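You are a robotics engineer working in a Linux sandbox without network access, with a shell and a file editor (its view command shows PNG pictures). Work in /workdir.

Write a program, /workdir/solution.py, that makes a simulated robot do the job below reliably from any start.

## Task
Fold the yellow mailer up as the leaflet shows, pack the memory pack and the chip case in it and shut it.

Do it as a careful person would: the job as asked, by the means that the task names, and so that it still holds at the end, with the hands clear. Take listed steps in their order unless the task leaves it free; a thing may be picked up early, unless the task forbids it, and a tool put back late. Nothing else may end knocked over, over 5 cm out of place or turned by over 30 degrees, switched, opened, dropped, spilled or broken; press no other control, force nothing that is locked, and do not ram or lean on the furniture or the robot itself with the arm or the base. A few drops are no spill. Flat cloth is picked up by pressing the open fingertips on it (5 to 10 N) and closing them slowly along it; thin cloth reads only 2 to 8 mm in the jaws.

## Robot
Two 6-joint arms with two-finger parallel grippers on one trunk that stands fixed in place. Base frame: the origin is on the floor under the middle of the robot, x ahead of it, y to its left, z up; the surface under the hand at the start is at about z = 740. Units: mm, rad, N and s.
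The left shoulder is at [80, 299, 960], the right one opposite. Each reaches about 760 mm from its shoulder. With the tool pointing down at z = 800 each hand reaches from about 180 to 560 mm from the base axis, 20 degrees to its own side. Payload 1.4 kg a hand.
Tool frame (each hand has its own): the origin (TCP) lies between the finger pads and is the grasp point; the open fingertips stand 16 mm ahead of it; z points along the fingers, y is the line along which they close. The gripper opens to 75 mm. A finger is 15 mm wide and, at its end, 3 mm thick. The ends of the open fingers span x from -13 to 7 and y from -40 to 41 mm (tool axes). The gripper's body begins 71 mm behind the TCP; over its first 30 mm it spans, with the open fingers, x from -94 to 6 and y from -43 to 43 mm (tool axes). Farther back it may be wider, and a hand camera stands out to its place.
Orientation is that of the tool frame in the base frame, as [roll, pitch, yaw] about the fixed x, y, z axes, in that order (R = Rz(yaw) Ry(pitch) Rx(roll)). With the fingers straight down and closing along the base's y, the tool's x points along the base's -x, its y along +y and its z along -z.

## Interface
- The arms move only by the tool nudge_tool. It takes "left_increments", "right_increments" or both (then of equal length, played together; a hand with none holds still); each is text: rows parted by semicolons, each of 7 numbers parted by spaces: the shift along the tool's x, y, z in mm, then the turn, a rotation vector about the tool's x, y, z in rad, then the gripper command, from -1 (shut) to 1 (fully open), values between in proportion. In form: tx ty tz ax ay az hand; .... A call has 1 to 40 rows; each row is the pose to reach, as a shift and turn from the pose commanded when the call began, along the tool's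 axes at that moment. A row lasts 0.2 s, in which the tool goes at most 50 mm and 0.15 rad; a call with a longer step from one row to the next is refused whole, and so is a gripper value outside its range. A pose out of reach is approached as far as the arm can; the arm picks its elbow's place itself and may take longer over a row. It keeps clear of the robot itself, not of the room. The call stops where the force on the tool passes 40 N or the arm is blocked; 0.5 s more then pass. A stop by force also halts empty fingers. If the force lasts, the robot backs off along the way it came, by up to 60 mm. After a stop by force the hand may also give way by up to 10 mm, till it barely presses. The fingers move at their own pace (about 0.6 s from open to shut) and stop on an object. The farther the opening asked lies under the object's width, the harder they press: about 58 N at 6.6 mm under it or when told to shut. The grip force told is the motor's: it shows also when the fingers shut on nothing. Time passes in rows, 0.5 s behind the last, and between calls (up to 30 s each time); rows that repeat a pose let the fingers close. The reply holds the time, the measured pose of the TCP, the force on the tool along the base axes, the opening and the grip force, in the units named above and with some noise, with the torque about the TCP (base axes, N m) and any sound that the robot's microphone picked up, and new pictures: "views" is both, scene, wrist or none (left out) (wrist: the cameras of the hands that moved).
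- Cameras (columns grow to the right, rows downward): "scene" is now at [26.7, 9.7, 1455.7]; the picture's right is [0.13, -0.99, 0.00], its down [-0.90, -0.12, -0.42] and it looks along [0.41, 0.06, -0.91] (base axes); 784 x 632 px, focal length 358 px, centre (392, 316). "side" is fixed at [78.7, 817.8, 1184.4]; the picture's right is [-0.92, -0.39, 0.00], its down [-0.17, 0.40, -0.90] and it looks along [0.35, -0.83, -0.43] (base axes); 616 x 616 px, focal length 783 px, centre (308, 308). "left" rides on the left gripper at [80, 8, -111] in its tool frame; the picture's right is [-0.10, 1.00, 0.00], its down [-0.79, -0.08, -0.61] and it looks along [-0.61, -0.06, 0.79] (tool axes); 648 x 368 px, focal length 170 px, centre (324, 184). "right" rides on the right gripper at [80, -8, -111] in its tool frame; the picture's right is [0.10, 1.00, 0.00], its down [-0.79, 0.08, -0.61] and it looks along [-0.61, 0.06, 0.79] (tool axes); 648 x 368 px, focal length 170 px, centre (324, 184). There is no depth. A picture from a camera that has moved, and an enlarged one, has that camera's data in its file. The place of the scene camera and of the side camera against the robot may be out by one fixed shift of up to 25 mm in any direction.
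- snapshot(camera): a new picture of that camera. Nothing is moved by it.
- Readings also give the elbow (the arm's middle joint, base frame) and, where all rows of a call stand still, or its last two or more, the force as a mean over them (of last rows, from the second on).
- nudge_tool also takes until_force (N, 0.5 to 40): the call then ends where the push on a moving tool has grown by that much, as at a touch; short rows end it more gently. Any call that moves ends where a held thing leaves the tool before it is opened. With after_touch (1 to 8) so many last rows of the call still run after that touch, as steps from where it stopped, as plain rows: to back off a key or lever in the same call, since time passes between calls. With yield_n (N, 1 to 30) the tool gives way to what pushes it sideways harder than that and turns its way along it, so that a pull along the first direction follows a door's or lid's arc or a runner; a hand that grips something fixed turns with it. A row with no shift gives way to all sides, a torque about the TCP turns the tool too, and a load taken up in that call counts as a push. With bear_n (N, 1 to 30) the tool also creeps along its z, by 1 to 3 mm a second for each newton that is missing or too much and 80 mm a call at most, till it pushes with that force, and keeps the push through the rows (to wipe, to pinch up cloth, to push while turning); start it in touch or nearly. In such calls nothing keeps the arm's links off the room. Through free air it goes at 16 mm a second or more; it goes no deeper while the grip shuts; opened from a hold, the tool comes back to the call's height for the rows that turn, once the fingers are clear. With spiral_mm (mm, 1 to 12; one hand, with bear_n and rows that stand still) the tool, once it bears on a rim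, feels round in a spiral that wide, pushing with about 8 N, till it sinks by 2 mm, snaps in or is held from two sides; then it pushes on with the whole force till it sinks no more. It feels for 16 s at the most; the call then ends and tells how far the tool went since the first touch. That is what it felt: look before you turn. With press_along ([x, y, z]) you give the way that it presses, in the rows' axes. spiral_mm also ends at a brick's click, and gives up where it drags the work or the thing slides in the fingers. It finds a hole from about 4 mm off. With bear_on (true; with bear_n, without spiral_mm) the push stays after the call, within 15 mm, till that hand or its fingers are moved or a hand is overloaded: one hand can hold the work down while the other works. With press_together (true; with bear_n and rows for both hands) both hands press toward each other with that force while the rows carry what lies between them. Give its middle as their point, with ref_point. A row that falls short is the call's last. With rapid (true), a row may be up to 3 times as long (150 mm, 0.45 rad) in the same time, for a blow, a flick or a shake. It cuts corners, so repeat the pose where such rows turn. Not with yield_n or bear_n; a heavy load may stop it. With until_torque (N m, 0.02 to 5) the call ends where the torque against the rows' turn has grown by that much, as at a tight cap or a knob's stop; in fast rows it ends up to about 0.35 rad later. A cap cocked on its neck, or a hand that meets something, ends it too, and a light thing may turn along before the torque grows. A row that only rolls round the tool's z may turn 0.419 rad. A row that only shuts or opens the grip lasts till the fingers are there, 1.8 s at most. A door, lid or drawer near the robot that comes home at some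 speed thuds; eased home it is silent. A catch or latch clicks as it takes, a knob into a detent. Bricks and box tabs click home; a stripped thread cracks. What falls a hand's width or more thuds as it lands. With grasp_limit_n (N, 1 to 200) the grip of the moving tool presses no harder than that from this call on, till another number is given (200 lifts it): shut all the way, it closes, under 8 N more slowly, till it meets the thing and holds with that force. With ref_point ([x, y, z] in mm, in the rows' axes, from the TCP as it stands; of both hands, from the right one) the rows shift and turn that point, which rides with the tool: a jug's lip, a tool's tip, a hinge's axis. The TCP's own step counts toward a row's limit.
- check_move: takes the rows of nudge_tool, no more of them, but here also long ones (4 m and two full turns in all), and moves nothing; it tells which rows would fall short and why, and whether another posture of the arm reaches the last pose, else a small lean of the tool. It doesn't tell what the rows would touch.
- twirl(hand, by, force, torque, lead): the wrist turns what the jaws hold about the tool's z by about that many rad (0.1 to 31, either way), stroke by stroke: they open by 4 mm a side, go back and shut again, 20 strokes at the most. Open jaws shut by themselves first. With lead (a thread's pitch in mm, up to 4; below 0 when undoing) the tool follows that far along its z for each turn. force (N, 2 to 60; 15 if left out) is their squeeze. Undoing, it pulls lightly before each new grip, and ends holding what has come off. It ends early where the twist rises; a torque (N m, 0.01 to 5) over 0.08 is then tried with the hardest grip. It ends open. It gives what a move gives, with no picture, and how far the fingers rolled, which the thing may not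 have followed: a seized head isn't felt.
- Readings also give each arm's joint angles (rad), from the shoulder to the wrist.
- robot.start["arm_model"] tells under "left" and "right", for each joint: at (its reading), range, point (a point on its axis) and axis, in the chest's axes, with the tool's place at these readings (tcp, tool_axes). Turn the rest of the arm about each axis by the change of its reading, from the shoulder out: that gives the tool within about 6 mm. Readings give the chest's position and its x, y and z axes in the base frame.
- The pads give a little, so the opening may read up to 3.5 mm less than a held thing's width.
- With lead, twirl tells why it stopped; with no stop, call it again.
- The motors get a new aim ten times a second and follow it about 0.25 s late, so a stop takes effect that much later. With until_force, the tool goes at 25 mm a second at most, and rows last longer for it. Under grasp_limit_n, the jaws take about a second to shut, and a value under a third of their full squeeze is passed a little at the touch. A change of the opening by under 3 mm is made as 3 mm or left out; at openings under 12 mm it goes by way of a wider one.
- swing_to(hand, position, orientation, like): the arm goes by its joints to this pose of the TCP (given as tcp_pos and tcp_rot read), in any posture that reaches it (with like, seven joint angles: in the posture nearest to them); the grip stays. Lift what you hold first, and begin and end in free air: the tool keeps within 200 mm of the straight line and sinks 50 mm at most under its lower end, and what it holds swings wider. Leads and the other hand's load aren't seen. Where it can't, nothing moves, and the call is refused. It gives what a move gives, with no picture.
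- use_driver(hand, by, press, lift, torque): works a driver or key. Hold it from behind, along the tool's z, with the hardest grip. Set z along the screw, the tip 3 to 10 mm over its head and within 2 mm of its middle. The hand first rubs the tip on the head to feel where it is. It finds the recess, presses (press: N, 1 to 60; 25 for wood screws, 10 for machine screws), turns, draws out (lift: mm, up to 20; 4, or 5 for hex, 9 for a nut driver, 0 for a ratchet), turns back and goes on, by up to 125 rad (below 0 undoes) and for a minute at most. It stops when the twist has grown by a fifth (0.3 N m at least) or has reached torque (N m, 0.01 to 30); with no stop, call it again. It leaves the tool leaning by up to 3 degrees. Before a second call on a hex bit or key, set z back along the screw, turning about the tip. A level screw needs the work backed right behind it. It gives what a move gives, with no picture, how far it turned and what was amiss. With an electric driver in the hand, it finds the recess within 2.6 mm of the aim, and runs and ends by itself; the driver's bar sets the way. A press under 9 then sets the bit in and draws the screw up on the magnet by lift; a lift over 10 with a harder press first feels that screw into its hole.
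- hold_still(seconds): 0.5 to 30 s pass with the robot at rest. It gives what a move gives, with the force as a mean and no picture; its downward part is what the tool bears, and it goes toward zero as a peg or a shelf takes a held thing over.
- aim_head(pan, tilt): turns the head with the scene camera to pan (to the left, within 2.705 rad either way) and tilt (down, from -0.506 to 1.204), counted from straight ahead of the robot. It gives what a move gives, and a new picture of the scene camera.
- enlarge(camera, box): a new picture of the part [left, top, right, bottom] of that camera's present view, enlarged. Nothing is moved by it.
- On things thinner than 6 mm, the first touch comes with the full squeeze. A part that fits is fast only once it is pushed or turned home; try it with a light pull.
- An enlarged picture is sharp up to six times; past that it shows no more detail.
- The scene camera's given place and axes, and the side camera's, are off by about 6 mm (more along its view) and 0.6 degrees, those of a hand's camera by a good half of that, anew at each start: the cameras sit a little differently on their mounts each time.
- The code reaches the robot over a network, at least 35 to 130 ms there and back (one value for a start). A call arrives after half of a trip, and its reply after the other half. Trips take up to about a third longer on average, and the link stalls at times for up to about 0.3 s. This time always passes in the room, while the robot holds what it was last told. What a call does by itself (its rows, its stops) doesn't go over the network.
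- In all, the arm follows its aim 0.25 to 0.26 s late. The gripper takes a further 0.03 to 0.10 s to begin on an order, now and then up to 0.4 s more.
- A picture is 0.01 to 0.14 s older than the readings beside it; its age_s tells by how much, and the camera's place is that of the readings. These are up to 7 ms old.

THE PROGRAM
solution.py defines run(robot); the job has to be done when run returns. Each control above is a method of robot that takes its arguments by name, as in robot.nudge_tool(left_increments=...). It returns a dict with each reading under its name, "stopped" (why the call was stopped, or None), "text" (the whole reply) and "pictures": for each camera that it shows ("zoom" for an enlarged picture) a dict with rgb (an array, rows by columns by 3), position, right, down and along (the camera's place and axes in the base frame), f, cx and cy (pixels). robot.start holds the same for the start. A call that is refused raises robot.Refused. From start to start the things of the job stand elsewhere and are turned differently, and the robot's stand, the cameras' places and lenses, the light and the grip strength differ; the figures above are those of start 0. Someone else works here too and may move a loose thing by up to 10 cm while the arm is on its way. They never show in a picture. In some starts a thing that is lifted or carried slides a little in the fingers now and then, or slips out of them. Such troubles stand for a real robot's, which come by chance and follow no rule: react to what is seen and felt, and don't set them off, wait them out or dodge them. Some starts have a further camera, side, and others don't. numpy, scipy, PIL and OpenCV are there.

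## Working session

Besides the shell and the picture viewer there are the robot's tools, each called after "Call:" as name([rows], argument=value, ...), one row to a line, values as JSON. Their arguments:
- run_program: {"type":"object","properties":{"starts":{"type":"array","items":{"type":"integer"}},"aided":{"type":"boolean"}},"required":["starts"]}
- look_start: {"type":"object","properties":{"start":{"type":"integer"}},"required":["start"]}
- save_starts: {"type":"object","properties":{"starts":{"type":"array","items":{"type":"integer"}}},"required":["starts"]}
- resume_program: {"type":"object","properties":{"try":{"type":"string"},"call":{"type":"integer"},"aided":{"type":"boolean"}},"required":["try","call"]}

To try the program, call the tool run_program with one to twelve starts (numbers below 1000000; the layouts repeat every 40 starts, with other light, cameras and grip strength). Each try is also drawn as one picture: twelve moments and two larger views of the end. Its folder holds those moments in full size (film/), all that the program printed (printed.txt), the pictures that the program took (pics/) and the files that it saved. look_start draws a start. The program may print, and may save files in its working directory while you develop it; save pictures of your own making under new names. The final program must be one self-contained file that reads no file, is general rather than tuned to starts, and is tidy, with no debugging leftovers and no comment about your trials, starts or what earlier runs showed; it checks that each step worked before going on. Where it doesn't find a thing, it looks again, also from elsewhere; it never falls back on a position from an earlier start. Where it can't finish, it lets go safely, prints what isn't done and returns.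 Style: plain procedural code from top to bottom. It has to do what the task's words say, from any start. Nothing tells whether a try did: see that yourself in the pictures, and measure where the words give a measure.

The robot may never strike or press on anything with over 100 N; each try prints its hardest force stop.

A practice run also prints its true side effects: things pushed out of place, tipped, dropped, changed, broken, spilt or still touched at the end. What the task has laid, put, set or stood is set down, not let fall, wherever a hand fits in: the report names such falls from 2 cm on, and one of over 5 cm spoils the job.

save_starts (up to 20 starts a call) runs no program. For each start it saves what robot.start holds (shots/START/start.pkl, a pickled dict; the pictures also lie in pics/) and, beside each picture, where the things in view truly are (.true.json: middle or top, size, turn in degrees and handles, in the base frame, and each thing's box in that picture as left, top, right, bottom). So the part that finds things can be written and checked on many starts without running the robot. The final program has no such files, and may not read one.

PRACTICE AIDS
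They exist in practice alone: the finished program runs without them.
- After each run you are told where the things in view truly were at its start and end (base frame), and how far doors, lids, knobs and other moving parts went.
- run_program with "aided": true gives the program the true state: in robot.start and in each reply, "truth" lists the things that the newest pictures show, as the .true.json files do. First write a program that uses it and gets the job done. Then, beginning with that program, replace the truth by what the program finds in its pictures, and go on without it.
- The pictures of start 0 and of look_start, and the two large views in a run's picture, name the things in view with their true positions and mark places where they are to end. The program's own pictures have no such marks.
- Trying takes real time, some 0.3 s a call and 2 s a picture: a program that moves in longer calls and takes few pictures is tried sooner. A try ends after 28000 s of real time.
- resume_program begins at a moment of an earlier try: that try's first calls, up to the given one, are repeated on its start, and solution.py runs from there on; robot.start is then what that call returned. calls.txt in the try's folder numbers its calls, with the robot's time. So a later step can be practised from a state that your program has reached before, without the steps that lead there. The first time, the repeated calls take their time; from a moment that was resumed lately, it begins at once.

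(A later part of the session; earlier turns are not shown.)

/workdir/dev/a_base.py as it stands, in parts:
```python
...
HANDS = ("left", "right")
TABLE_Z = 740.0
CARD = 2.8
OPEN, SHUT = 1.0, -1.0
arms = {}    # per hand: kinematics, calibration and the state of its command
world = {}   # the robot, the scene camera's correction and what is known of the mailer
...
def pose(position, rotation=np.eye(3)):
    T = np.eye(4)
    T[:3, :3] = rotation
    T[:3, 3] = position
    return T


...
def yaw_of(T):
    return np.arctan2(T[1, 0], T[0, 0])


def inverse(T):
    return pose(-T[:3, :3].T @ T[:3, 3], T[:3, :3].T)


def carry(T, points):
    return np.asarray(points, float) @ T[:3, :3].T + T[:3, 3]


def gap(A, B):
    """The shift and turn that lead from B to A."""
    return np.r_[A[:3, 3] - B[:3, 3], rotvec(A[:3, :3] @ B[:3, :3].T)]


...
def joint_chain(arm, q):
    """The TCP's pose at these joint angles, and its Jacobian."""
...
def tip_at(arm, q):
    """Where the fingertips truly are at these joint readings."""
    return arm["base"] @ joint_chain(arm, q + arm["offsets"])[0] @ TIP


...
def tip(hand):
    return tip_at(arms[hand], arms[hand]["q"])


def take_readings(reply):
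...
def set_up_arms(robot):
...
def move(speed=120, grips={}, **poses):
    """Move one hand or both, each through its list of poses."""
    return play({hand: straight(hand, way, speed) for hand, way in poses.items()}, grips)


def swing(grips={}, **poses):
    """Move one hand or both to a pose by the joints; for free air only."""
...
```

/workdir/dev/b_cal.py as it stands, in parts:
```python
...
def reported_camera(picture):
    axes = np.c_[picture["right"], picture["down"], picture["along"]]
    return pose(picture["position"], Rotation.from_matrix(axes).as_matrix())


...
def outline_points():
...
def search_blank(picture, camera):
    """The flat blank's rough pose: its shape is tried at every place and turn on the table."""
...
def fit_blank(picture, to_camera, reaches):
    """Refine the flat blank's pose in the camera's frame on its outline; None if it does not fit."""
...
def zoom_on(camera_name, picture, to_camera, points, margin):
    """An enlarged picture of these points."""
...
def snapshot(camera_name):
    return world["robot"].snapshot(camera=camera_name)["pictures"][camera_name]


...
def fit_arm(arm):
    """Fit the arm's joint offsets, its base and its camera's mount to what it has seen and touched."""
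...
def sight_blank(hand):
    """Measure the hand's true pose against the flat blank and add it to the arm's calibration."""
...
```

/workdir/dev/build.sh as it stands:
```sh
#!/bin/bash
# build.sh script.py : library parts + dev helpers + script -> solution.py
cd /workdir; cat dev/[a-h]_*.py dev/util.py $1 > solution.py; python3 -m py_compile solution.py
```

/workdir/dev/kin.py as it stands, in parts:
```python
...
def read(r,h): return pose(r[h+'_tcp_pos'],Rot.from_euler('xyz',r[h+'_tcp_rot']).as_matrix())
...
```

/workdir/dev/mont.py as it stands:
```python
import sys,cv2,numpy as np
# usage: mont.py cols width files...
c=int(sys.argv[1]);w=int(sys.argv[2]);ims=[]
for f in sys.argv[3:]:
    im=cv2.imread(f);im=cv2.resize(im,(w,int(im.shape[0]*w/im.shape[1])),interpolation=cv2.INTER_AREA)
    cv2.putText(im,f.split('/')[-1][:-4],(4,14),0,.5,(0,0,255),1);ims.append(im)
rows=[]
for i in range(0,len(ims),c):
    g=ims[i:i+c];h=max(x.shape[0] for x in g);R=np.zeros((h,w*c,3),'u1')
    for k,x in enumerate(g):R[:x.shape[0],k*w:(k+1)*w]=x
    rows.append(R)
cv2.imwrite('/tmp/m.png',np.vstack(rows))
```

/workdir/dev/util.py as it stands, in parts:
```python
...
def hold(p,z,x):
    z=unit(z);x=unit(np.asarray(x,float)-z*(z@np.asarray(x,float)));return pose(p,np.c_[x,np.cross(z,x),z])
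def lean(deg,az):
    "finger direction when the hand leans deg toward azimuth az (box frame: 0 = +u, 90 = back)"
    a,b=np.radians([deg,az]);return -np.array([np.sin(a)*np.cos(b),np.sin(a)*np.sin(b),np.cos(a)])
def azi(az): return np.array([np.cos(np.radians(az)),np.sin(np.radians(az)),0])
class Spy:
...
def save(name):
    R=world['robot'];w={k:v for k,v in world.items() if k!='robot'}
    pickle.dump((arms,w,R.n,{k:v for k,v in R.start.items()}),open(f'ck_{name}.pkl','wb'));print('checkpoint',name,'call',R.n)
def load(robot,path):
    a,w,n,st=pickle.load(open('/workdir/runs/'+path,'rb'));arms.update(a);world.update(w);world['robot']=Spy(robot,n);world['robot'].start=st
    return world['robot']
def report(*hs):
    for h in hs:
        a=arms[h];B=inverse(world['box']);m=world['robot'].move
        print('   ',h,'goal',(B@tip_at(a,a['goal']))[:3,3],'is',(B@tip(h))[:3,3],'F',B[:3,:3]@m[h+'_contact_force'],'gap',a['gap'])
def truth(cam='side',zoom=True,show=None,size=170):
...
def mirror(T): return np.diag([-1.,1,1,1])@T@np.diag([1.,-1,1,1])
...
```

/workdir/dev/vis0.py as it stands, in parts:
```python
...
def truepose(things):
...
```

View /tmp/m.png

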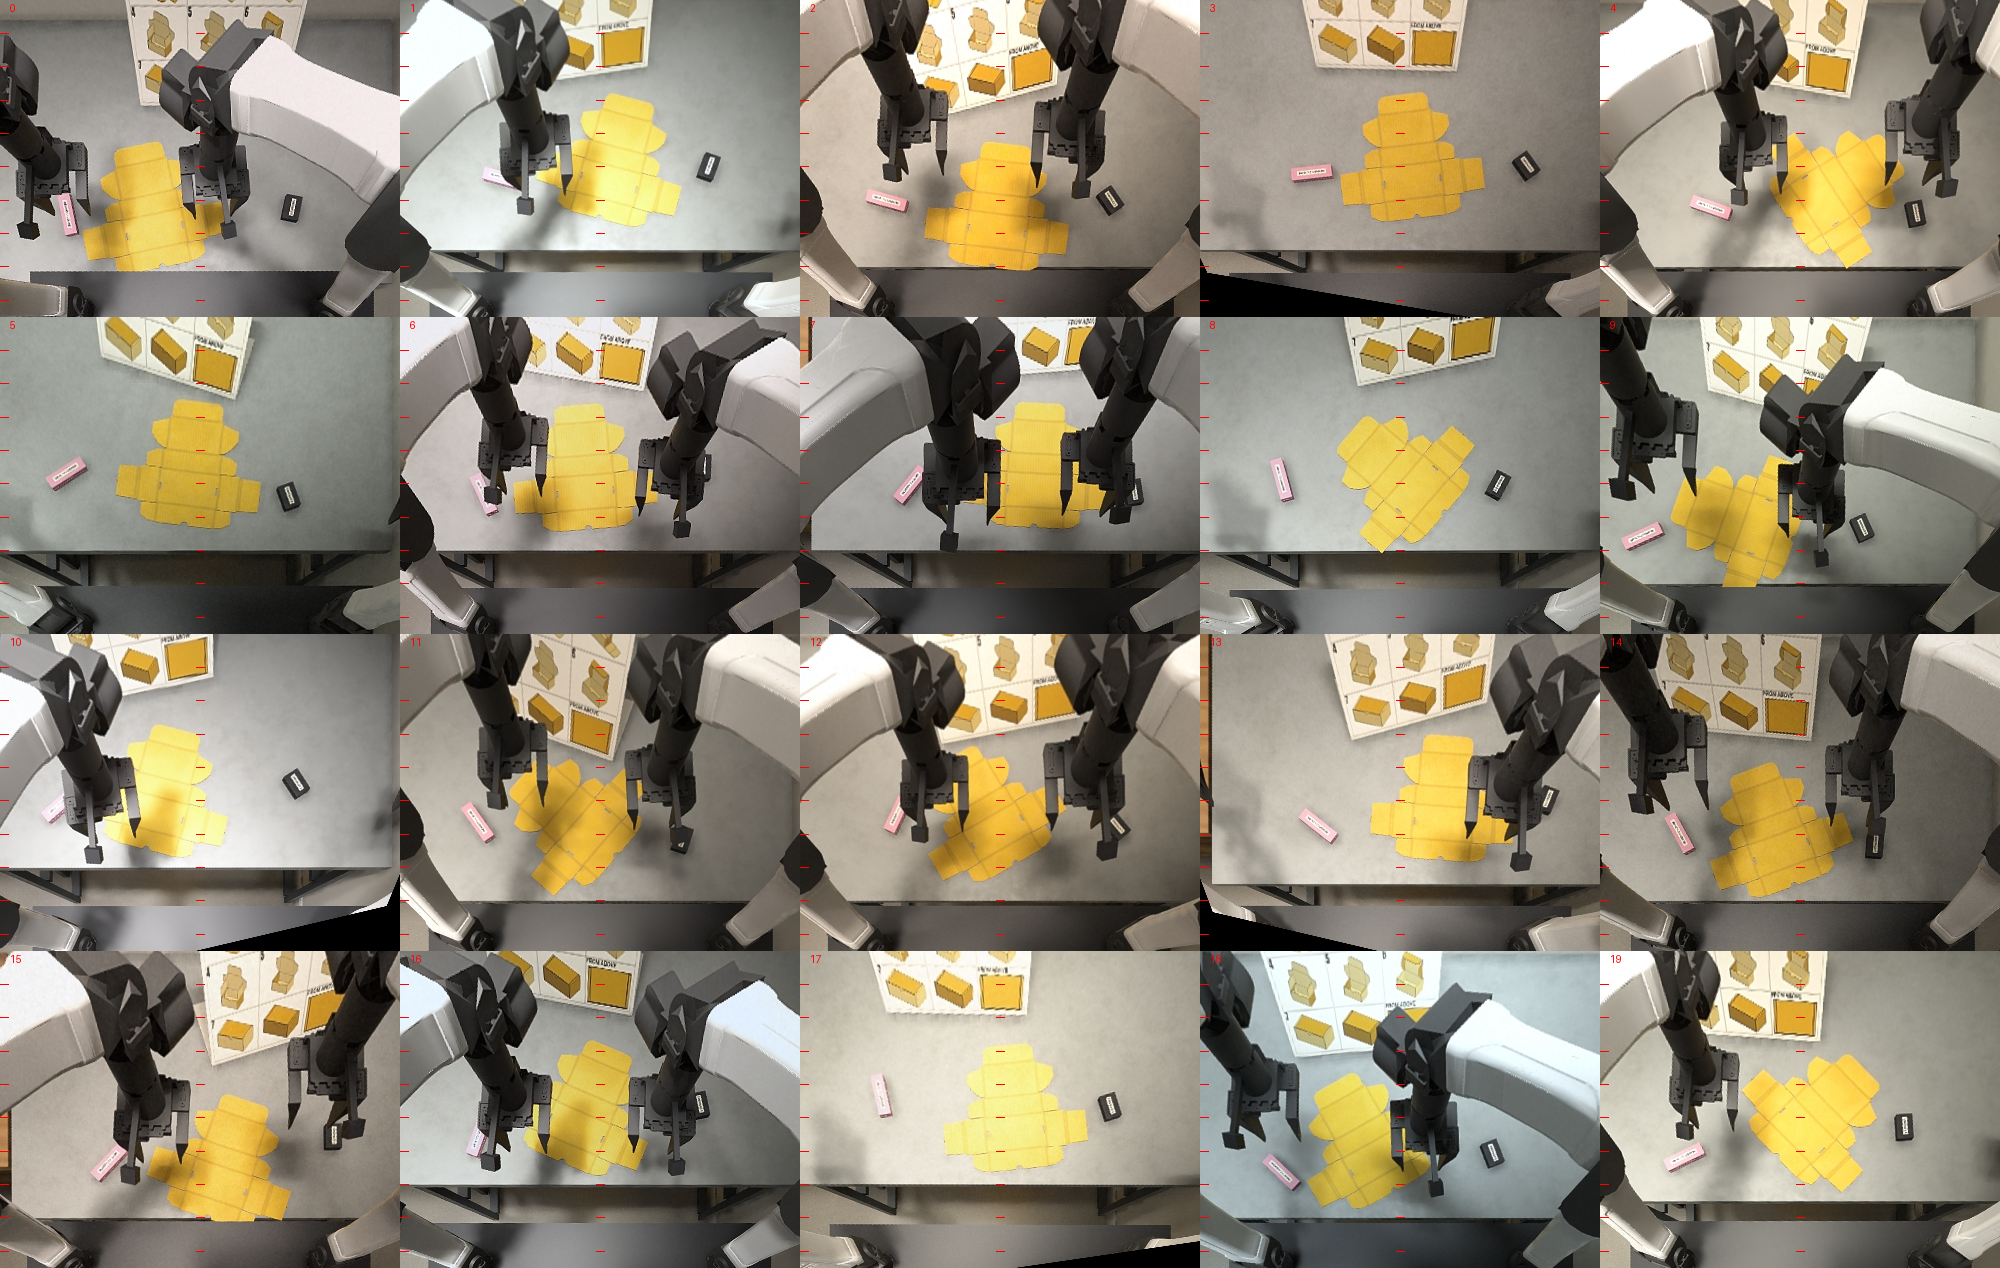

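```bash
cd /workdir && cat > dev/x1.py <<'E'
def run(robot):
    robot=Spy(robot);set_up_arms(robot)
    D=np.diag([-1.,1,-1])
    swing(left=pose([300,420,930],D),right=pose([300,-420,930],D))
    r=robot.aim_head(pan=0,tilt=1.1);p=r['pictures']['scene'];world['scene']=p;C=reported_camera(p)
    M=search_blank(p,C)
    z=zoom_on('scene',p,inverse(C)@M,outline_points()[0],15)
    T=fit_blank(z,inverse(C)@M,(25,18,12,8,4,3,2));M=C@T
    sys.path.insert(0,'/workdir/dev');import vis0
    world['box']=B=vis0.truepose(list(robot.truth.values()));print(B[:3,3],np.degrees(yaw_of(B)))
    world['scene camera']=B@inverse(T)
    P=[([120,-20,130],0,0,-90),([130,20,90],25,0,-30),([120,-40,70],35,-70,-90),([100,60,110],20,-45,0),([150,-60,70],40,0,-90),([110,120,100],30,-60,-120),([150,0,60],40,-70,0),([100,0,120],15,0,-140),([100,0,70],45,-30,-30)]
    for i,(p,ln,az,cam) in enumerate(P):
        T=hold(p,lean(ln,az),azi(cam))
        swing(right=B@T,left=B@mirror(T),grips=dict(left=SHUT,right=SHUT))
        robot.hold_still(seconds=.5);take_readings(robot.last)
        for h in HANDS:
            pre=tip(h);ok=sight_blank(h)
            if ok: d=gap(arms[h]['sightings'][-1][1]@inverse(arms[h]['mount']),pre);print(i,h,'predict err',d[:3],np.degrees(d[3:]))
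            else: print(i,h,'FAILED')
    for h in HANDS: print(np.sqrt((arms[h]['misfit']**2).mean(0)),np.degrees(arms[h]['offsets']),arms[h]['mount'][:3,3])
    for p,ln,az,cam in (([120,0],0,0,-90),([100,-20],30,-70,-90),([110,20],30,0,-30)):
        H=lambda z:hold([*p,z],lean(ln,az),azi(cam))
        swing(right=B@H(50),left=B@mirror(H(50)))
        move(right=[B@H(8)],left=[B@mirror(H(8))]);move(30,right=[B@H(-6)],left=[B@mirror(H(-6))]);report(*HANDS)
        for h in HANDS:
            T=tip(h);low=abs(T[2,0])*4+abs(T[2,1])*2.5;print(low);arms[h]['touches'].append((arms[h]['q'],TABLE_Z+CARD+low))
        move(right=[B@H(50)],left=[B@mirror(H(50))])
    for h in HANDS: fit_arm(arms[h]);print(arms[h]['mount'][:3,3],[tip_at(arms[h],q)[2,3]-z for q,z in arms[h]['touches']])
    T=hold([120,-20,100],lean(15,0),azi(-90))
    swing(right=B@T,left=B@mirror(T))
    save('cal')
    L=lambda p:B@hold(p,lean(30,180),azi(-90))
    move(left=[L([0,10,40]),L([0,10,5])]);move(30,left=[L([0,10,-20])]);report('left')
    save('pin')
    R=lambda v,z,ln=10:B@hold([35,v,z],lean(ln,-20),azi(0))
    move(right=[R(-120,60),R(-120,8)]);report('right')
    move(30,right=[R(-120,-5)]);report('right')
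    def arc(a,r=45,off=5): a=np.radians(a);return R(-51.5-r*np.cos(a)-off*np.sin(a),r*np.sin(a)-off*np.cos(a))
    move(60,right=[R(-95,-5),R(-95,5),arc(30,42,0)]);report('right');truth()
    move(60,right=[arc(45,40,0),arc(60)]);report('right');truth()
E
bash dev/build.sh dev/x1.py
```

```text
(no output)
```

Call:
run_program(starts=[3], aided=true)

```text
start 3: the program ran to its end; ended at 102 s after 61 calls; force stops 0; side effects: mailer is still touched; picture: runs/015_start3/film.png
truly, at the start (base frame, mm): yellow mailer middle [456.0, -36.0, 741.0], turned -83.0 degrees; memory pack middle [476.0, 263.0, 748.0], turned 97.0 degrees; yellow mailer inside top [460.0, -35.0, 743.0], turned -83.0 degrees; chip case middle [499.0, -374.0, 748.0], turned 36.0 degrees; yellow mailer left inner wall middle [434.0, 148.0, 741.0], turned to -0.0 degrees (shut 90.0, open 0.0); yellow mailer right inner wall middle [479.0, -220.0, 741.0], turned to -0.0 degrees (shut 90.0, open 0.0)
truly, at the end (base frame, mm): yellow mailer middle [459.0, -41.0, 741.0], turned -82.0 degrees; memory pack middle [476.0, 263.0, 748.0], turned 97.0 degrees; yellow mailer inside top [463.0, -40.0, 743.0], turned -82.0 degrees; chip case middle [499.0, -374.0, 748.0], turned 36.0 degrees; yellow mailer front wall middle [380.0, -52.0, 742.0], turned to 0.1 degrees (shut 90.0, open 0.0); yellow mailer back wall middle [540.0, -30.0, 741.0], turned to 0.0 degrees (shut 90.0, open 0.0); yellow mailer right front ear middle [395.0, -160.0, 742.0], turned to 0.0 degrees (shut 90.0, open 0.0); yellow mailer left outer wall middle [443.0, 79.0, 742.0], turned to 0.0 degrees (shut 90.0, open 0.0); yellow mailer left back ear middle [524.0, 79.0, 742.0], turned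 to 0.2 degrees (shut 90.0, open 0.0); yellow mailer right outer wall middle [476.0, -160.0, 742.0], turned to 0.0 degrees (shut 90.0, open 0.0); yellow mailer right back ear middle [553.0, -139.0, 742.0], turned to 0.0 degrees (shut 90.0, open 0.0); yellow mailer left front ear middle [366.0, 57.0, 742.0], turned to 0.1 degrees (shut 90.0, open 0.0); yellow mailer left wall top middle [439.0, 111.0, 742.0], turned to 0.1 degrees (shut 90.0, open 0.0); yellow mailer lid middle [619.0, -19.0, 741.0], turned to -0.0 degrees (shut 90.0, open 0.0); yellow mailer right wall top middle [480.0, -193.0, 742.0], turned to 0.1 degrees (shut 90.0, open 0.0); yellow mailer left lid wing middle [605.0, 81.0, 742.0], turned to 0.1 degrees (shut 90.0, open 0.0)
truly, parts that move: yellow mailer left inner wall turns from 90 (shut) to 0 (open) degrees: -0 at the start, -0 to -0 on the way, -0 at the end; yellow mailer right inner wall turns from 90 (shut) to 0 (open) degrees: -0 at the start, -0 to -0 on the way, -0 at the end; yellow mailer right front ear turns from 90 (shut) to 0 (open) degrees: -0 at the start, -0 to -0 on the way, 0 at the end; yellow mailer right wall top turns from 90 (shut) to 0 (open) degrees: -0 at the start, -0 to 0.1 on the way, 0.1 at the end; yellow mailer right outer wall turns from 90 (shut) to 0 (open) degrees: -0 at the start, -0 to -0 on the way, 0 at the end; yellow mailer left wall top turns from 90 (shut) to 0 (open) degrees: -0 at the start, -0 to 0.1 on the way, 0.1 at the end; yellow mailer left front ear turns from 90 (shut) to 0 (open) degrees: -0 at the start, -0 to 0.1 on the way, 0.1 at the end; yellow mailer left outer wall turns from 90 (shut) to 0 (open) degrees: -0 at the start, -0 to 0.1 on the way, 0 at the end
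11.5  -1.8] [ 0.7 -5.  -3. ]
0 right predict err [-3.5  2.7  2. ] [ 1.2 -1.2  2.8]
1 left predict err [-4.6  4.3 -0.2] [0.2 0.1 0.3]
1 right predict err [ 4.4 -3.1 -1.6] [-0.1 -0.4 -0.2]
2 left predict err [-1.5  0.4  4.4] [ 0.3  0.3 -0.1]
2 right predict err [-4.2 -0.9 -2.1] [-0.5  0.2  0.1]
3 left predict err [-0.3  0.2 -0.1] [0.1 0.1 0. ]
3 right predict err [ 2.1 -2.   4.2] [-0.1 -0.  -0.4]
4 left predict err [ 0.4 -0.3 -0.1] [ 0.1 -0.3 -0. ]
4 right predict err [ 1.9  0.9 -3.2] [ 0.1 -0.7  0. ]
5 left predict err [-1.4  1.1 -0.8] [-0.1  0.1  0.2]
5 right predict err [-2.6 -0.7 -1.9] [-0.   0.3 -0.1]
6 left predict err [0.3 1.3 0.2] [-0.1  0.2  0.1]
6 right predict err [ 0.3 -0.3  0.7] [0.2 0.2 0.1]
7 left predict err [ 0.4 -0.9  0.5] [ 0.  -0.2 -0.1]
7 right predict err [0.  1.7 0.2] [-0.1 -0.1  0.2]
8 left predict err [ 1.1  2.1 -0.7] [0.1 0.1 0.4]
8 right predict err [-0.7 -0.1  0.2] [-0.1  0.2 -0.1]
[0.4 0.8 0.2 0.2 0.4 0.5] [ 1.2 -0.1  0.2 -4.   3.  -1.8] [  77.2    5.  -124.4]
[0.6 1.  0.3 0.3 0.8 0.5] [-0.3 -0.1  0.4 -1.6 -0.9 -3. ] [  83.5   -7.2 -129.6]
    left goal [-120.   -0.   -6.] is [-120.6   -1.3    1.9] F [-0.9  0.7  6.6] gap 0.0
    right goal [120.  -0.  -6.] is [120.2   0.4   1. ] F [1.4 0.4 6.8] gap 0.0
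0.02107580863252228
0.030655325836683567
    left goal [-100.  -20.   -6.] is [-101.4  -22.4    4.1] F [-2.4 -2.3 11.7] gap 0.0
    right goal [100. -20.  -6.] is [ 99.9 -23.4   3.1] F [ 3.1 -3.7 11.3] gap 0.0
2.310118824556243
2.3118011847589472
    left goal [-110.   20.   -6.] is [-111.9   19.5    4.7] F [-0.5 -0.1  7. ] gap 0.0
    right goal [110.  20.  -6.] is [109.8  22.    4.1] F [ 0.7 -0.6  5.9] gap 0.0
2.3778139098899387
2.3571969335155356
[  77.3    4.8 -124.9] [np.float64(-0.08592055190592873), np.float64(-0.07355636413115008), np.float64(0.2677574952364239)]
[  83.6   -6.9 -129.4] [np.float64(-0.24753884021311023), np.float64(-0.19709077607228664), np.float64(0.4507489362005117)]
checkpoint cal call 53
    left goal [ -0.  10. -20.] is [5.3 9.6 1.9] F [-7.2 -9.6  8.5] gap 0.0
checkpoint pin call 55
    right goal [  35. -120.    8.] is [  37.  -123.8    5.6] F [-1.6  0.5  3.9] gap 0.0
    right goal [  35. -120.   -5.] is [  36.4 -123.3   -0.4] F [ 0.5 -0.5  8.2] gap 0.0
    right goal [ 35.  -87.9  21. ] is [ 30.  -88.8  21.4] F [-0.6 -1.5 -3.9] gap 0.0
  T59 ([459.0, -41.0, 741.0], -82.0, 0) 
    right goal [ 35.  -78.3  36.5] is [ 31.9 -80.6  35.5] F [-0.3 -1.  -3.9] gap 0.0
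  T61 ([459.0, -41.0, 741.0], -82.0, 0)
```

```bash
cd /workdir && cat >> dev/util.py <<'E'
def closeup(p,size=25,cam='side'):
    R=world['robot'];R.truth={};pic=R.start['pictures'][cam] if cam=='side' else world['scene']
    if cam+' cam' not in world:
        C=reported_camera(pic);T=fit_blank(snapshot(cam),inverse(C)@world['box'],(25,18,12,8,4,3,2));world[cam+' cam']=C if T is None else world['box']@inverse(T)
    z=zoom_on(cam,pic,inverse(world[cam+' cam']),carry(world['box'],np.array(p)+size*np.vstack([np.eye(3),-np.eye(3)])),0)
    sh=lambda n:''.join(w[0] for w in n.split()) if n!='lid' else n
    print('  Z%d'%R.n,' '.join('%s=%g'%(sh(n),t['now']) for n,t in sorted(R.truth.items()) if 'now' in t and abs(t['now'])>.2))
    return z
E
cat > dev/x2.py <<'E'
def run(robot):
    robot=load(robot,'015_start3/ck_cal.pkl');B=world['box']
    L=lambda p:B@hold(p,lean(30,0),azi(-90))
    move(right=[L([10,10,40]),L([10,10,5])]);move(30,right=[L([12,10,-14])]);report('right')
    R=lambda v,z,ln=0:B@hold([-45,v,z],lean(ln,180),azi(180))
    move(left=[R(-120,60),R(-120,8)]);report('left')
    for v,z in((-120,-5),(-110,-5),(-104,-5),(-98,-5),(-98,-2),(-98,1),(-98,4),(-98,8),(-98,12)):
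        move(30,left=[R(v,z)]);report('left');closeup([-45,-110,5])
E
bash dev/build.sh dev/x2.py
```

```text
(no output)
```

Call:
resume_program(try="015_start3", call=53, aided=true)

```text
start 3: the program ran to its end; ended at 107 s after 22 calls; force stops 0; side effects: mailer is still touched; picture: runs/016_start3/film.png
truly, at the start (base frame, mm): yellow mailer middle [456.0, -36.0, 741.0], turned -83.0 degrees; memory pack middle [476.0, 263.0, 748.0], turned 97.0 degrees; yellow mailer inside top [460.0, -35.0, 743.0], turned -83.0 degrees; chip case middle [499.0, -374.0, 748.0], turned 36.0 degrees; yellow mailer left inner wall middle [434.0, 148.0, 741.0], turned to -0.0 degrees (shut 90.0, open 0.0); yellow mailer right inner wall middle [479.0, -220.0, 741.0], turned to -0.0 degrees (shut 90.0, open 0.0)
truly, at the end (base frame, mm): yellow mailer middle [459.0, -34.0, 741.0], turned -84.0 degrees; memory pack middle [476.0, 263.0, 748.0], turned 97.0 degrees; yellow mailer inside top [463.0, -34.0, 743.0], turned -84.0 degrees; chip case middle [499.0, -374.0, 748.0], turned 36.0 degrees; yellow mailer front wall middle [379.0, -42.0, 742.0], turned to 1.1 degrees (shut 90.0, open 0.0); yellow mailer left front ear middle [369.0, 67.0, 742.0], turned to 0.1 degrees (shut 90.0, open 0.0); yellow mailer back wall middle [540.0, -26.0, 741.0], turned to 0.0 degrees (shut 90.0, open 0.0); yellow mailer right outer wall middle [472.0, -154.0, 742.0], turned to 0.0 degrees (shut 90.0, open 0.0); yellow mailer right back ear middle [550.0, -135.0, 742.0], turned to 0.0 degrees (shut 90.0, open 0.0); yellow mailer right front ear middle [391.0, -152.0, 742.0], turned to 0.0 degrees (shut 90.0, open 0.0); yellow mailer left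 outer wall middle [447.0, 86.0, 742.0], turned to 0.0 degrees (shut 90.0, open 0.0); yellow mailer right wall top middle [475.0, -187.0, 742.0], turned to 0.1 degrees (shut 90.0, open 0.0); yellow mailer left back ear middle [527.0, 83.0, 742.0], turned to 0.2 degrees (shut 90.0, open 0.0); yellow mailer lid middle [619.0, -18.0, 742.0], turned to -0.0 degrees (shut 90.0, open 0.0); yellow mailer left wall top middle [444.0, 119.0, 742.0], turned to 0.1 degrees (shut 90.0, open 0.0); yellow mailer right inner wall middle [478.0, -218.0, 742.0], turned to -0.0 degrees (shut 90.0, open 0.0)
truly, parts that move: yellow mailer left inner wall turns from 90 (shut) to 0 (open) degrees: -0 at the start, -0 to -0 on the way, -0 at the end; yellow mailer right inner wall turns from 90 (shut) to 0 (open) degrees: -0 at the start, -0 to -0 on the way, -0 at the end; yellow mailer right front ear turns from 90 (shut) to 0 (open) degrees: -0 at the start, -0 to -0 on the way, 0 at the end; yellow mailer right wall top turns from 90 (shut) to 0 (open) degrees: -0 at the start, -0 to 0.1 on the way, 0.1 at the end; yellow mailer right outer wall turns from 90 (shut) to 0 (open) degrees: -0 at the start, -0 to 0.1 on the way, 0 at the end; yellow mailer left wall top turns from 90 (shut) to 0 (open) degrees: -0 at the start, -0 to 0.1 on the way, 0.1 at the end; yellow mailer left front ear turns from 90 (shut) to 0 (open) degrees: -0 at the start, -0 to 0.1 on the way, 0.1 at the end; yellow mailer left outer wall turns from 90 (shut) to 0 (open) degrees: -0 at the start, -0 to 0.1 on the way, 0 at the end
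    right goal [ 12.  10. -14.] is [10.5  9.8  2.2] F [ 1.3 -0.4  7.3] gap 0.0
    left goal [ -45. -120.    8.] is [ -44.6 -121.9    7.2] F [0.3 1.2 2.4] gap 0.0
    left goal [ -45. -120.   -5.] is [ -43.5 -121.    -1.4] F [0.2 0.3 5.8] gap 0.0
  Z59 
    left goal [ -45. -110.   -5.] is [ -44.8 -116.2   -1.6] F [-7.4 -8.5  3.7] gap 0.0
  Z61 
    left goal [ -45. -104.   -5.] is [ -45.  -112.3   -1.3] F [-7.4 -8.5  3.7] gap 0.0
  Z63 
    left goal [-45. -98.  -5.] is [ -44.8 -111.9   -1.4] F [ -7.1 -10.8   4.2] gap 0.0
  Z65 
    left goal [-45. -98.  -2.] is [ -47.4 -108.9   -0.3] F [-2.6 -5.6 -2.8] gap 0.0
  Z67 
    left goal [-45. -98.   1.] is [ -47.5 -108.9    0. ] F [-2.5 -4.8 -2.3] gap 0.0
  Z69 fw=0.4
    left goal [-45. -98.   4.] is [ -47.4 -108.7    0.8] F [ 4.2  1.1 -3.4] gap 0.0
  Z71 fw=0.9
    left goal [-45. -98.   8.] is [ -47.5 -108.7    2.3] F [ 3.3  0.3 -4.1] gap 0.0
  Z73 fw=2.3
    left goal [-45. -98.  12.] is [ -48.8 -101.5   11.1] F [ 0.5 -1.4 -3.3] gap 0.0
  Z75 fw=1.1
```

```bash
cd /workdir/runs/016*/pics && python3 /workdir/dev/mont.py 3 500 $(ls *zoom.png)
```

```text
(no output)
```

View /tmp/m.png

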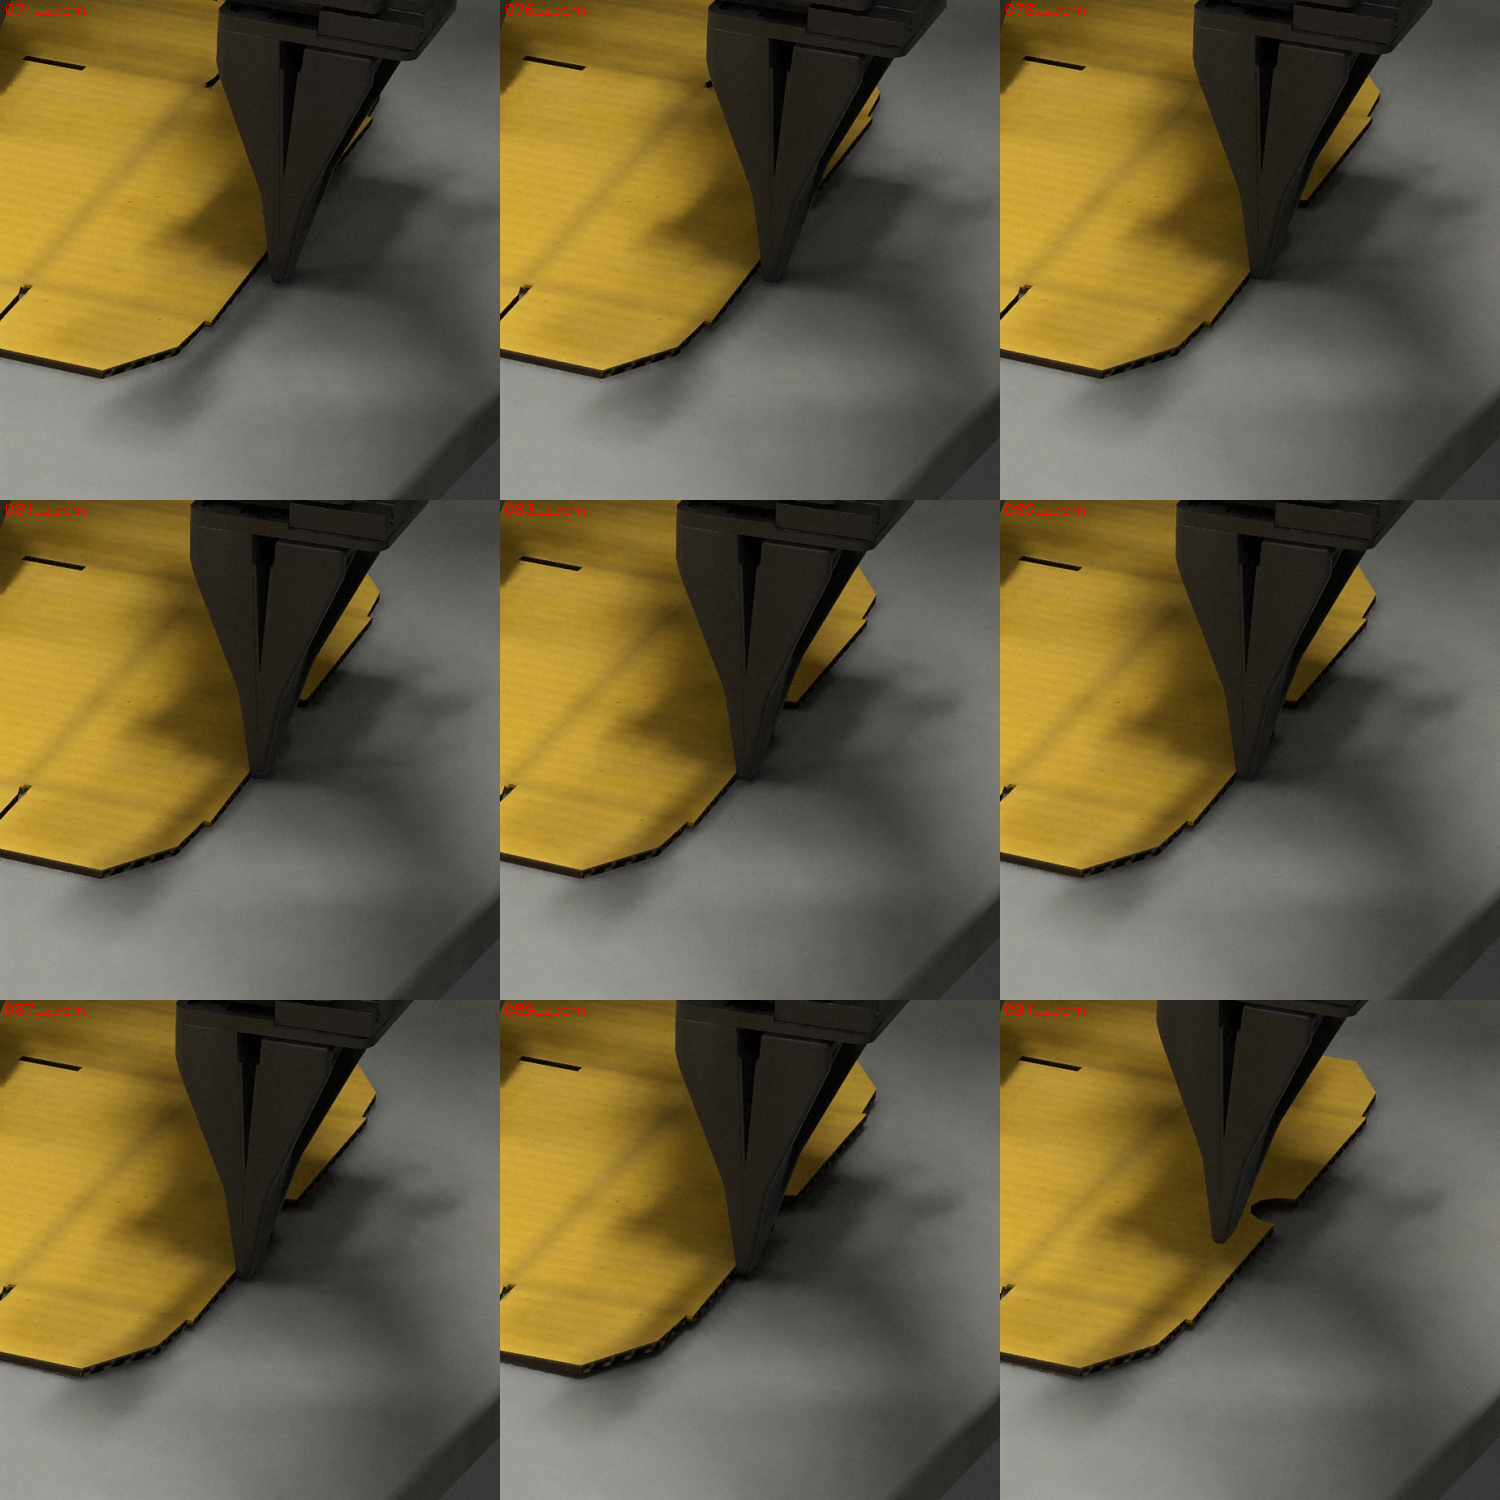

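```bash
cd /workdir && cat > dev/x2.py <<'E'
def run(robot):
    robot=load(robot,'015_start3/ck_cal.pkl');B=world['box'];D=[]
    def log():
        m=robot.move
        for h in HANDS:
            a=arms[h]
            if h+'_contact_force' in m: D.append((h,a['command']-a['q'],joint_chain(a,a['q'])[1].T@np.r_[np.array(m[h+'_contact_force'])/1000,m[h+'_moment']]))
    rng=np.random.default_rng(0)
    for ln,az,cam in((0,0,-90),(25,0,0),(25,-70,-90)):
        H=lambda p:hold(p,lean(ln,az),azi(cam))
        both=lambda sp,*ps:move(sp,right=[B@H(p) for p in ps],left=[B@mirror(H(p)) for p in ps])
        both(150,[250,-80,40]);log();both(60,[250,-80,-15]);log()
        for i in range(6): both(60,[250,-80,-20]+rng.uniform(-1,1,3)*[15,15,8]);log()
        both(100,[250,-80,40]);log()
    for h in HANDS:
        E=np.array([d[1] for d in D if d[0]==h]);T=np.array([d[2] for d in D if d[0]==h])
        for j in range(6):
            c=np.polyfit(E[:,j],T[:,j],1);print(h,j,'K %.2f off %.3f res %.3f range %.3f %.3f'%(*c,np.std(np.polyval(c,E[:,j])-T[:,j]),E[:,j].min(),E[:,j].max()))
    print(robot.move.keys())
E
bash dev/build.sh dev/x2.py
```

```text
(no output)
```

Call:
resume_program(try="015_start3", call=53)

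```text
start 3: the program crashed; ended at 106 s after 11 calls; force stops 1, the hardest at 40 N; side effects: none; picture: runs/017_start3/film.png
truly, at the start (base frame, mm): yellow mailer middle [456.0, -36.0, 741.0], turned -83.0 degrees; memory pack middle [476.0, 263.0, 748.0], turned 97.0 degrees; yellow mailer inside top [460.0, -35.0, 743.0], turned -83.0 degrees; chip case middle [499.0, -374.0, 748.0], turned 36.0 degrees; yellow mailer left inner wall middle [434.0, 148.0, 741.0], turned to -0.0 degrees (shut 90.0, open 0.0); yellow mailer right inner wall middle [479.0, -220.0, 741.0], turned to -0.0 degrees (shut 90.0, open 0.0)
truly, at the end (base frame, mm): yellow mailer middle [457.0, -36.0, 742.0], turned -83.0 degrees; memory pack middle [476.0, 263.0, 748.0], turned 97.0 degrees; yellow mailer inside top [461.0, -35.0, 743.0], turned -83.0 degrees; chip case middle [499.0, -374.0, 748.0], turned 36.0 degrees; yellow mailer right inner wall middle [479.0, -220.0, 742.0], turned to -0.0 degrees (shut 90.0, open 0.0); yellow mailer left inner wall middle [434.0, 148.0, 742.0], turned to -0.0 degrees (shut 90.0, open 0.0); yellow mailer right wall top middle [475.0, -188.0, 742.0], turned to 0.1 degrees (shut 90.0, open 0.0); yellow mailer left wall top middle [438.0, 117.0, 742.0], turned to 0.1 degrees (shut 90.0, open 0.0); yellow mailer right front ear middle [391.0, -155.0, 742.0], turned to 0.0 degrees (shut 90.0, open 0.0); yellow mailer left front ear middle [364.0, 64.0, 742.0], turned to 0.1 degrees (shut 90.0, open 0.0); yellow mailer right outer wall middle [471.0, -155.0, 741.0], turned to -0.0 degrees (shut 90.0, open 0.0); yellow mailer left outer wall middle [442.0, 84.0, 741.0], turned to -0.0 degrees (shut 90.0,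 open 0.0); yellow mailer right back ear middle [549.0, -135.0, 742.0], turned to 0.0 degrees (shut 90.0, open 0.0); yellow mailer left back ear middle [522.0, 83.0, 742.0], turned to 0.2 degrees (shut 90.0, open 0.0); yellow mailer front wall middle [376.0, -46.0, 742.0], turned to 0.0 degrees (shut 90.0, open 0.0); yellow mailer right lid wing middle [628.0, -116.0, 742.0], turned to -0.0 degrees (shut 90.0, open 0.0)
truly, parts that move: yellow mailer left inner wall turns from 90 (shut) to 0 (open) degrees: -0 at the start, -0 to -0 on the way, -0 at the end; yellow mailer right inner wall turns from 90 (shut) to 0 (open) degrees: -0 at the start, -0 to -0 on the way, -0 at the end; yellow mailer right outer wall turns from 90 (shut) to 0 (open) degrees: -0 at the start, -0 to -0 on the way, -0 at the end; yellow mailer left outer wall turns from 90 (shut) to 0 (open) degrees: -0 at the start, -0 to -0 on the way, -0 at the end; yellow mailer right wall top turns from 90 (shut) to 0 (open) degrees: 0.1 at the start, 0.1 to 0.1 on the way, 0.1 at the end; yellow mailer left wall top turns from 90 (shut) to 0 (open) degrees: 0.1 at the start, 0.1 to 0.1 on the way, 0.1 at the end; yellow mailer right front ear turns from 90 (shut) to 0 (open) degrees: 0 at the start, 0 to 0 on the way, 0 at the end; yellow mailer left front ear turns from 90 (shut) to 0 (open) degrees: 0.1 at the start, 0.1 to 0.1 on the way, 0.1 at the end
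   call 64 ['stops so far: 1, the hardest at 40 N', 'stopped in row 6 (left hand): the force on the tool passed its limit at 40 N (the readings are from after the stop); the commanded pose is now the measured one']
Traceback (most recent call last):
  File "solution.py", line 491, in run
    both(150,[250,-80,40]);log();both(60,[250,-80,-15]);log()
                                 ~~~~^^^^^^^^^^^^^^^^^^
  File "solution.py", line 490, in <lambda>
    both=lambda sp,*ps:move(sp,right=[B@H(p) for p in ps],left=[B@mirror(H(p)) for p in ps])
                       ~~~~^^^^^^^^^^^^^^^^^^^^^^^^^^^^^^^^^^^^^^^^^^^^^^^^^^^^^^^^^^^^^^^^^
  File "solution.py", line 223, in move
    return play({hand: straight(hand, way, speed) for hand, way in poses.items()}, grips)
  File "solution.py", line 200, in play
    raise Trouble("the arm was stopped: %s" % reply["stopped"])
<run_path>.Trouble: the arm was stopped: stopped in row 6 (left hand): the force on the tool passed its limit at 40 N (the readings are from after the stop); the commanded pose is now the measured one
```

```bash
cd /workdir && sed -i 's/both(150,\[250,-80,40\]);log();both(60,\[250,-80,-15\]);log()/both(150,[190,-110,40],[190,-110,8]);log();both(25,[190,-110,-6]);log()/; s/both(60,\[250,-80,-20\]+rng.uniform(-1,1,3)\*\[15,15,8\])/both(40,[190,-110,-8]+rng.uniform(-1,1,3)*[15,15,3])/; s/both(100,\[250,-80,40\])/both(100,[190,-110,40])/' dev/x2.py && bash dev/build.sh dev/x2.py
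```

```text
(no output)
```

Call:
resume_program(try="015_start3", call=53)

```text
start 3: the program ran to its end; ended at 130 s after 27 calls; force stops 0; side effects: none; picture: runs/018_start3/film.png
truly, at the start (base frame, mm): yellow mailer middle [456.0, -36.0, 741.0], turned -83.0 degrees; memory pack middle [476.0, 263.0, 748.0], turned 97.0 degrees; yellow mailer inside top [460.0, -35.0, 743.0], turned -83.0 degrees; chip case middle [499.0, -374.0, 748.0], turned 36.0 degrees; yellow mailer left inner wall middle [434.0, 148.0, 741.0], turned to -0.0 degrees (shut 90.0, open 0.0); yellow mailer right inner wall middle [479.0, -220.0, 741.0], turned to -0.0 degrees (shut 90.0, open 0.0)
truly, at the end (base frame, mm): yellow mailer middle [457.0, -36.0, 742.0], turned -83.0 degrees; memory pack middle [476.0, 263.0, 748.0], turned 97.0 degrees; yellow mailer inside top [461.0, -35.0, 743.0], turned -83.0 degrees; chip case middle [499.0, -374.0, 748.0], turned 36.0 degrees; yellow mailer right front ear middle [391.0, -155.0, 742.0], turned to 0.0 degrees (shut 90.0, open 0.0); yellow mailer left front ear middle [364.0, 64.0, 742.0], turned to 0.1 degrees (shut 90.0, open 0.0); yellow mailer left inner wall middle [434.0, 148.0, 742.0], turned to -0.0 degrees (shut 90.0, open 0.0); yellow mailer right inner wall middle [479.0, -220.0, 742.0], turned to -0.0 degrees (shut 90.0, open 0.0); yellow mailer left wall top middle [438.0, 117.0, 742.0], turned to 0.1 degrees (shut 90.0, open 0.0); yellow mailer right wall top middle [475.0, -188.0, 742.0], turned to 0.1 degrees (shut 90.0, open 0.0); yellow mailer left outer wall middle [442.0, 84.0, 741.0], turned to -0.0 degrees (shut 90.0, open 0.0); yellow mailer right outer wall middle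 [471.0, -155.0, 741.0], turned to -0.0 degrees (shut 90.0, open 0.0); yellow mailer front wall middle [376.0, -46.0, 742.0], turned to 0.0 degrees (shut 90.0, open 0.0); yellow mailer left back ear middle [522.0, 83.0, 742.0], turned to 0.2 degrees (shut 90.0, open 0.0); yellow mailer right back ear middle [549.0, -135.0, 742.0], turned to 0.0 degrees (shut 90.0, open 0.0); yellow mailer back wall middle [537.0, -26.0, 742.0], turned to 0.0 degrees (shut 90.0, open 0.0)
truly, parts that move: yellow mailer left inner wall turns from 90 (shut) to 0 (open) degrees: -0 at the start, -0 to -0 on the way, -0 at the end; yellow mailer right inner wall turns from 90 (shut) to 0 (open) degrees: -0 at the start, -0 to -0 on the way, -0 at the end; yellow mailer right outer wall turns from 90 (shut) to 0 (open) degrees: -0 at the start, -0 to -0 on the way, -0 at the end; yellow mailer left outer wall turns from 90 (shut) to 0 (open) degrees: -0 at the start, -0 to -0 on the way, -0 at the end; yellow mailer right wall top turns from 90 (shut) to 0 (open) degrees: 0.1 at the start, 0.1 to 0.1 on the way, 0.1 at the end; yellow mailer left wall top turns from 90 (shut) to 0 (open) degrees: 0.1 at the start, 0.1 to 0.1 on the way, 0.1 at the end; yellow mailer right front ear turns from 90 (shut) to 0 (open) degrees: 0 at the start, 0 to 0 on the way, 0 at the end; yellow mailer left front ear turns from 90 (shut) to 0 (open) degrees: 0.1 at the start, 0.1 to 0.1 on the way, 0.1 at the end
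left 0 K -46.13 off -0.021 res 0.287 range -0.023 0.023
left 1 K -48.40 off -0.841 res 1.184 range -0.019 0.081
left 2 K -91.79 off -0.273 res 0.671 range -0.031 0.024
left 3 K -15.17 off -0.270 res 1.043 range -0.148 0.024
left 4 K -8.59 off -0.012 res 0.285 range -0.019 0.058
left 5 K -10.74 off 0.039 res 0.112 range -0.034 0.040
right 0 K -58.65 off -0.057 res 0.289 range -0.024 0.025
right 1 K -31.38 off -0.851 res 1.122 range -0.027 0.073
right 2 K -116.18 off 0.108 res 0.584 range -0.027 0.028
right 3 K -20.70 off -0.456 res 1.229 range -0.127 0.015
right 4 K -11.30 off -0.023 res 0.295 range -0.035 0.047
right 5 K -10.36 off 0.001 res 0.111 range -0.030 0.036
dict_keys(['stopped', 'text', 'clock', 'left_tcp_pos', 'left_tcp_rot', 'left_contact_force', 'left_moment', 'left_finger_gap', 'left_finger_force', 'left_joint angles', 'left_elbow', 'right_tcp_pos', 'right_tcp_rot', 'right_contact_force', 'right_moment', 'right_finger_gap', 'right_finger_force', 'right_joint angles', 'right_elbow', "left joints allow a turn about the tool's z of", "right joints allow a turn about the tool's z of", 'chest position', 'chest axes', 'head pan, tilt', 'pictures'])
```

```bash
cd /workdir && python3 - <<'E'
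s=open('dev/x2.py').read()
s=s.replace("D.append((h,a['command']-a['q'],joint_chain(a,a['q'])[1].T@np.r_[np.array(m[h+'_contact_force'])/1000,m[h+'_moment']]))","D.append((h,a['command'],a['q'],m[h+'_contact_force'],m[h+'_moment'],a['goal']))")
s=s[:s.index("    for h in HANDS:\n        E=")]+"    pickle.dump((arms,D),open('D.pkl','wb'))\n"
open('dev/x2.py','w').write(s)
E
bash dev/build.sh dev/x2.py
```

```text
(no output)
```

Call:
resume_program(try="015_start3", call=53)

```text
start 3: the program ran to its end; ended at 130 s after 27 calls; force stops 0; side effects: none; picture: runs/019_start3/film.png
truly, at the start (base frame, mm): yellow mailer middle [456.0, -36.0, 741.0], turned -83.0 degrees; memory pack middle [476.0, 263.0, 748.0], turned 97.0 degrees; yellow mailer inside top [460.0, -35.0, 743.0], turned -83.0 degrees; chip case middle [499.0, -374.0, 748.0], turned 36.0 degrees; yellow mailer left inner wall middle [434.0, 148.0, 741.0], turned to -0.0 degrees (shut 90.0, open 0.0); yellow mailer right inner wall middle [479.0, -220.0, 741.0], turned to -0.0 degrees (shut 90.0, open 0.0)
truly, at the end (base frame, mm): yellow mailer middle [457.0, -36.0, 742.0], turned -83.0 degrees; memory pack middle [476.0, 263.0, 748.0], turned 97.0 degrees; yellow mailer inside top [461.0, -35.0, 743.0], turned -83.0 degrees; chip case middle [499.0, -374.0, 748.0], turned 36.0 degrees; yellow mailer right front ear middle [391.0, -155.0, 742.0], turned to 0.0 degrees (shut 90.0, open 0.0); yellow mailer left front ear middle [364.0, 64.0, 742.0], turned to 0.1 degrees (shut 90.0, open 0.0); yellow mailer left inner wall middle [434.0, 148.0, 742.0], turned to -0.0 degrees (shut 90.0, open 0.0); yellow mailer right inner wall middle [479.0, -220.0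, 742.0], turned to -0.0 degrees (shut 90.0, open 0.0); yellow mailer left wall top middle [438.0, 117.0, 742.0], turned to 0.1 degrees (shut 90.0, open 0.0); yellow mailer right wall top middle [475.0, -188.0, 742.0], turned to 0.1 degrees (shut 90.0, open 0.0); yellow mailer left outer wall middle [442.0, 84.0, 741.0], turned to -0.0 degrees (shut 90.0, open 0.0); yellow mailer right outer wall middle [471.0, -155.0, 741.0], turned to -0.0 degrees (shut 90.0, open 0.0); yellow mailer front wall middle [376.0, -46.0, 742.0], turned to 0.0 degrees (shut 90.0, open 0.0); yellow mailer left back ear middle [522.0, 83.0, 742.0], turned to 0.2 degrees (shut 90.0, open 0.0); yellow mailer right back ear middle [549.0, -135.0, 742.0], turned to 0.0 degrees (shut 90.0, open 0.0); yellow mailer back wall middle [537.0, -26.0, 742.0], turned to 0.0 degrees (shut 90.0, open 0.0)
truly, parts that move: yellow mailer left inner wall turns from 90 (shut) to 0 (open) degrees: -0 at the start, -0 to -0 on the way, -0 at the end; yellow mailer right inner wall turns from 90 (shut) to 0 (open) degrees: -0 at the start, -0 to -0 on the way, -0 at the end; yellow mailer right outer wall turns from 90 (shut) to 0 (open) degrees: -0 at the start, -0 to -0 on the way, -0 at the end; yellow mailer left outer wall turns from 90 (shut) to 0 (open) degrees: -0 at the start, -0 to -0 on the way, -0 at the end; yellow mailer right wall top turns from 90 (shut) to 0 (open) degrees: 0.1 at the start, 0.1 to 0.1 on the way, 0.1 at the end; yellow mailer left wall top turns from 90 (shut) to 0 (open) degrees: 0.1 at the start, 0.1 to 0.1 on the way, 0.1 at the end; yellow mailer right front ear turns from 90 (shut) to 0 (open) degrees: 0 at the start, 0 to 0 on the way, 0 at the end; yellow mailer left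 front ear turns from 90 (shut) to 0 (open) degrees: 0.1 at the start, 0.1 to 0.1 on the way, 0.1 at the end
```

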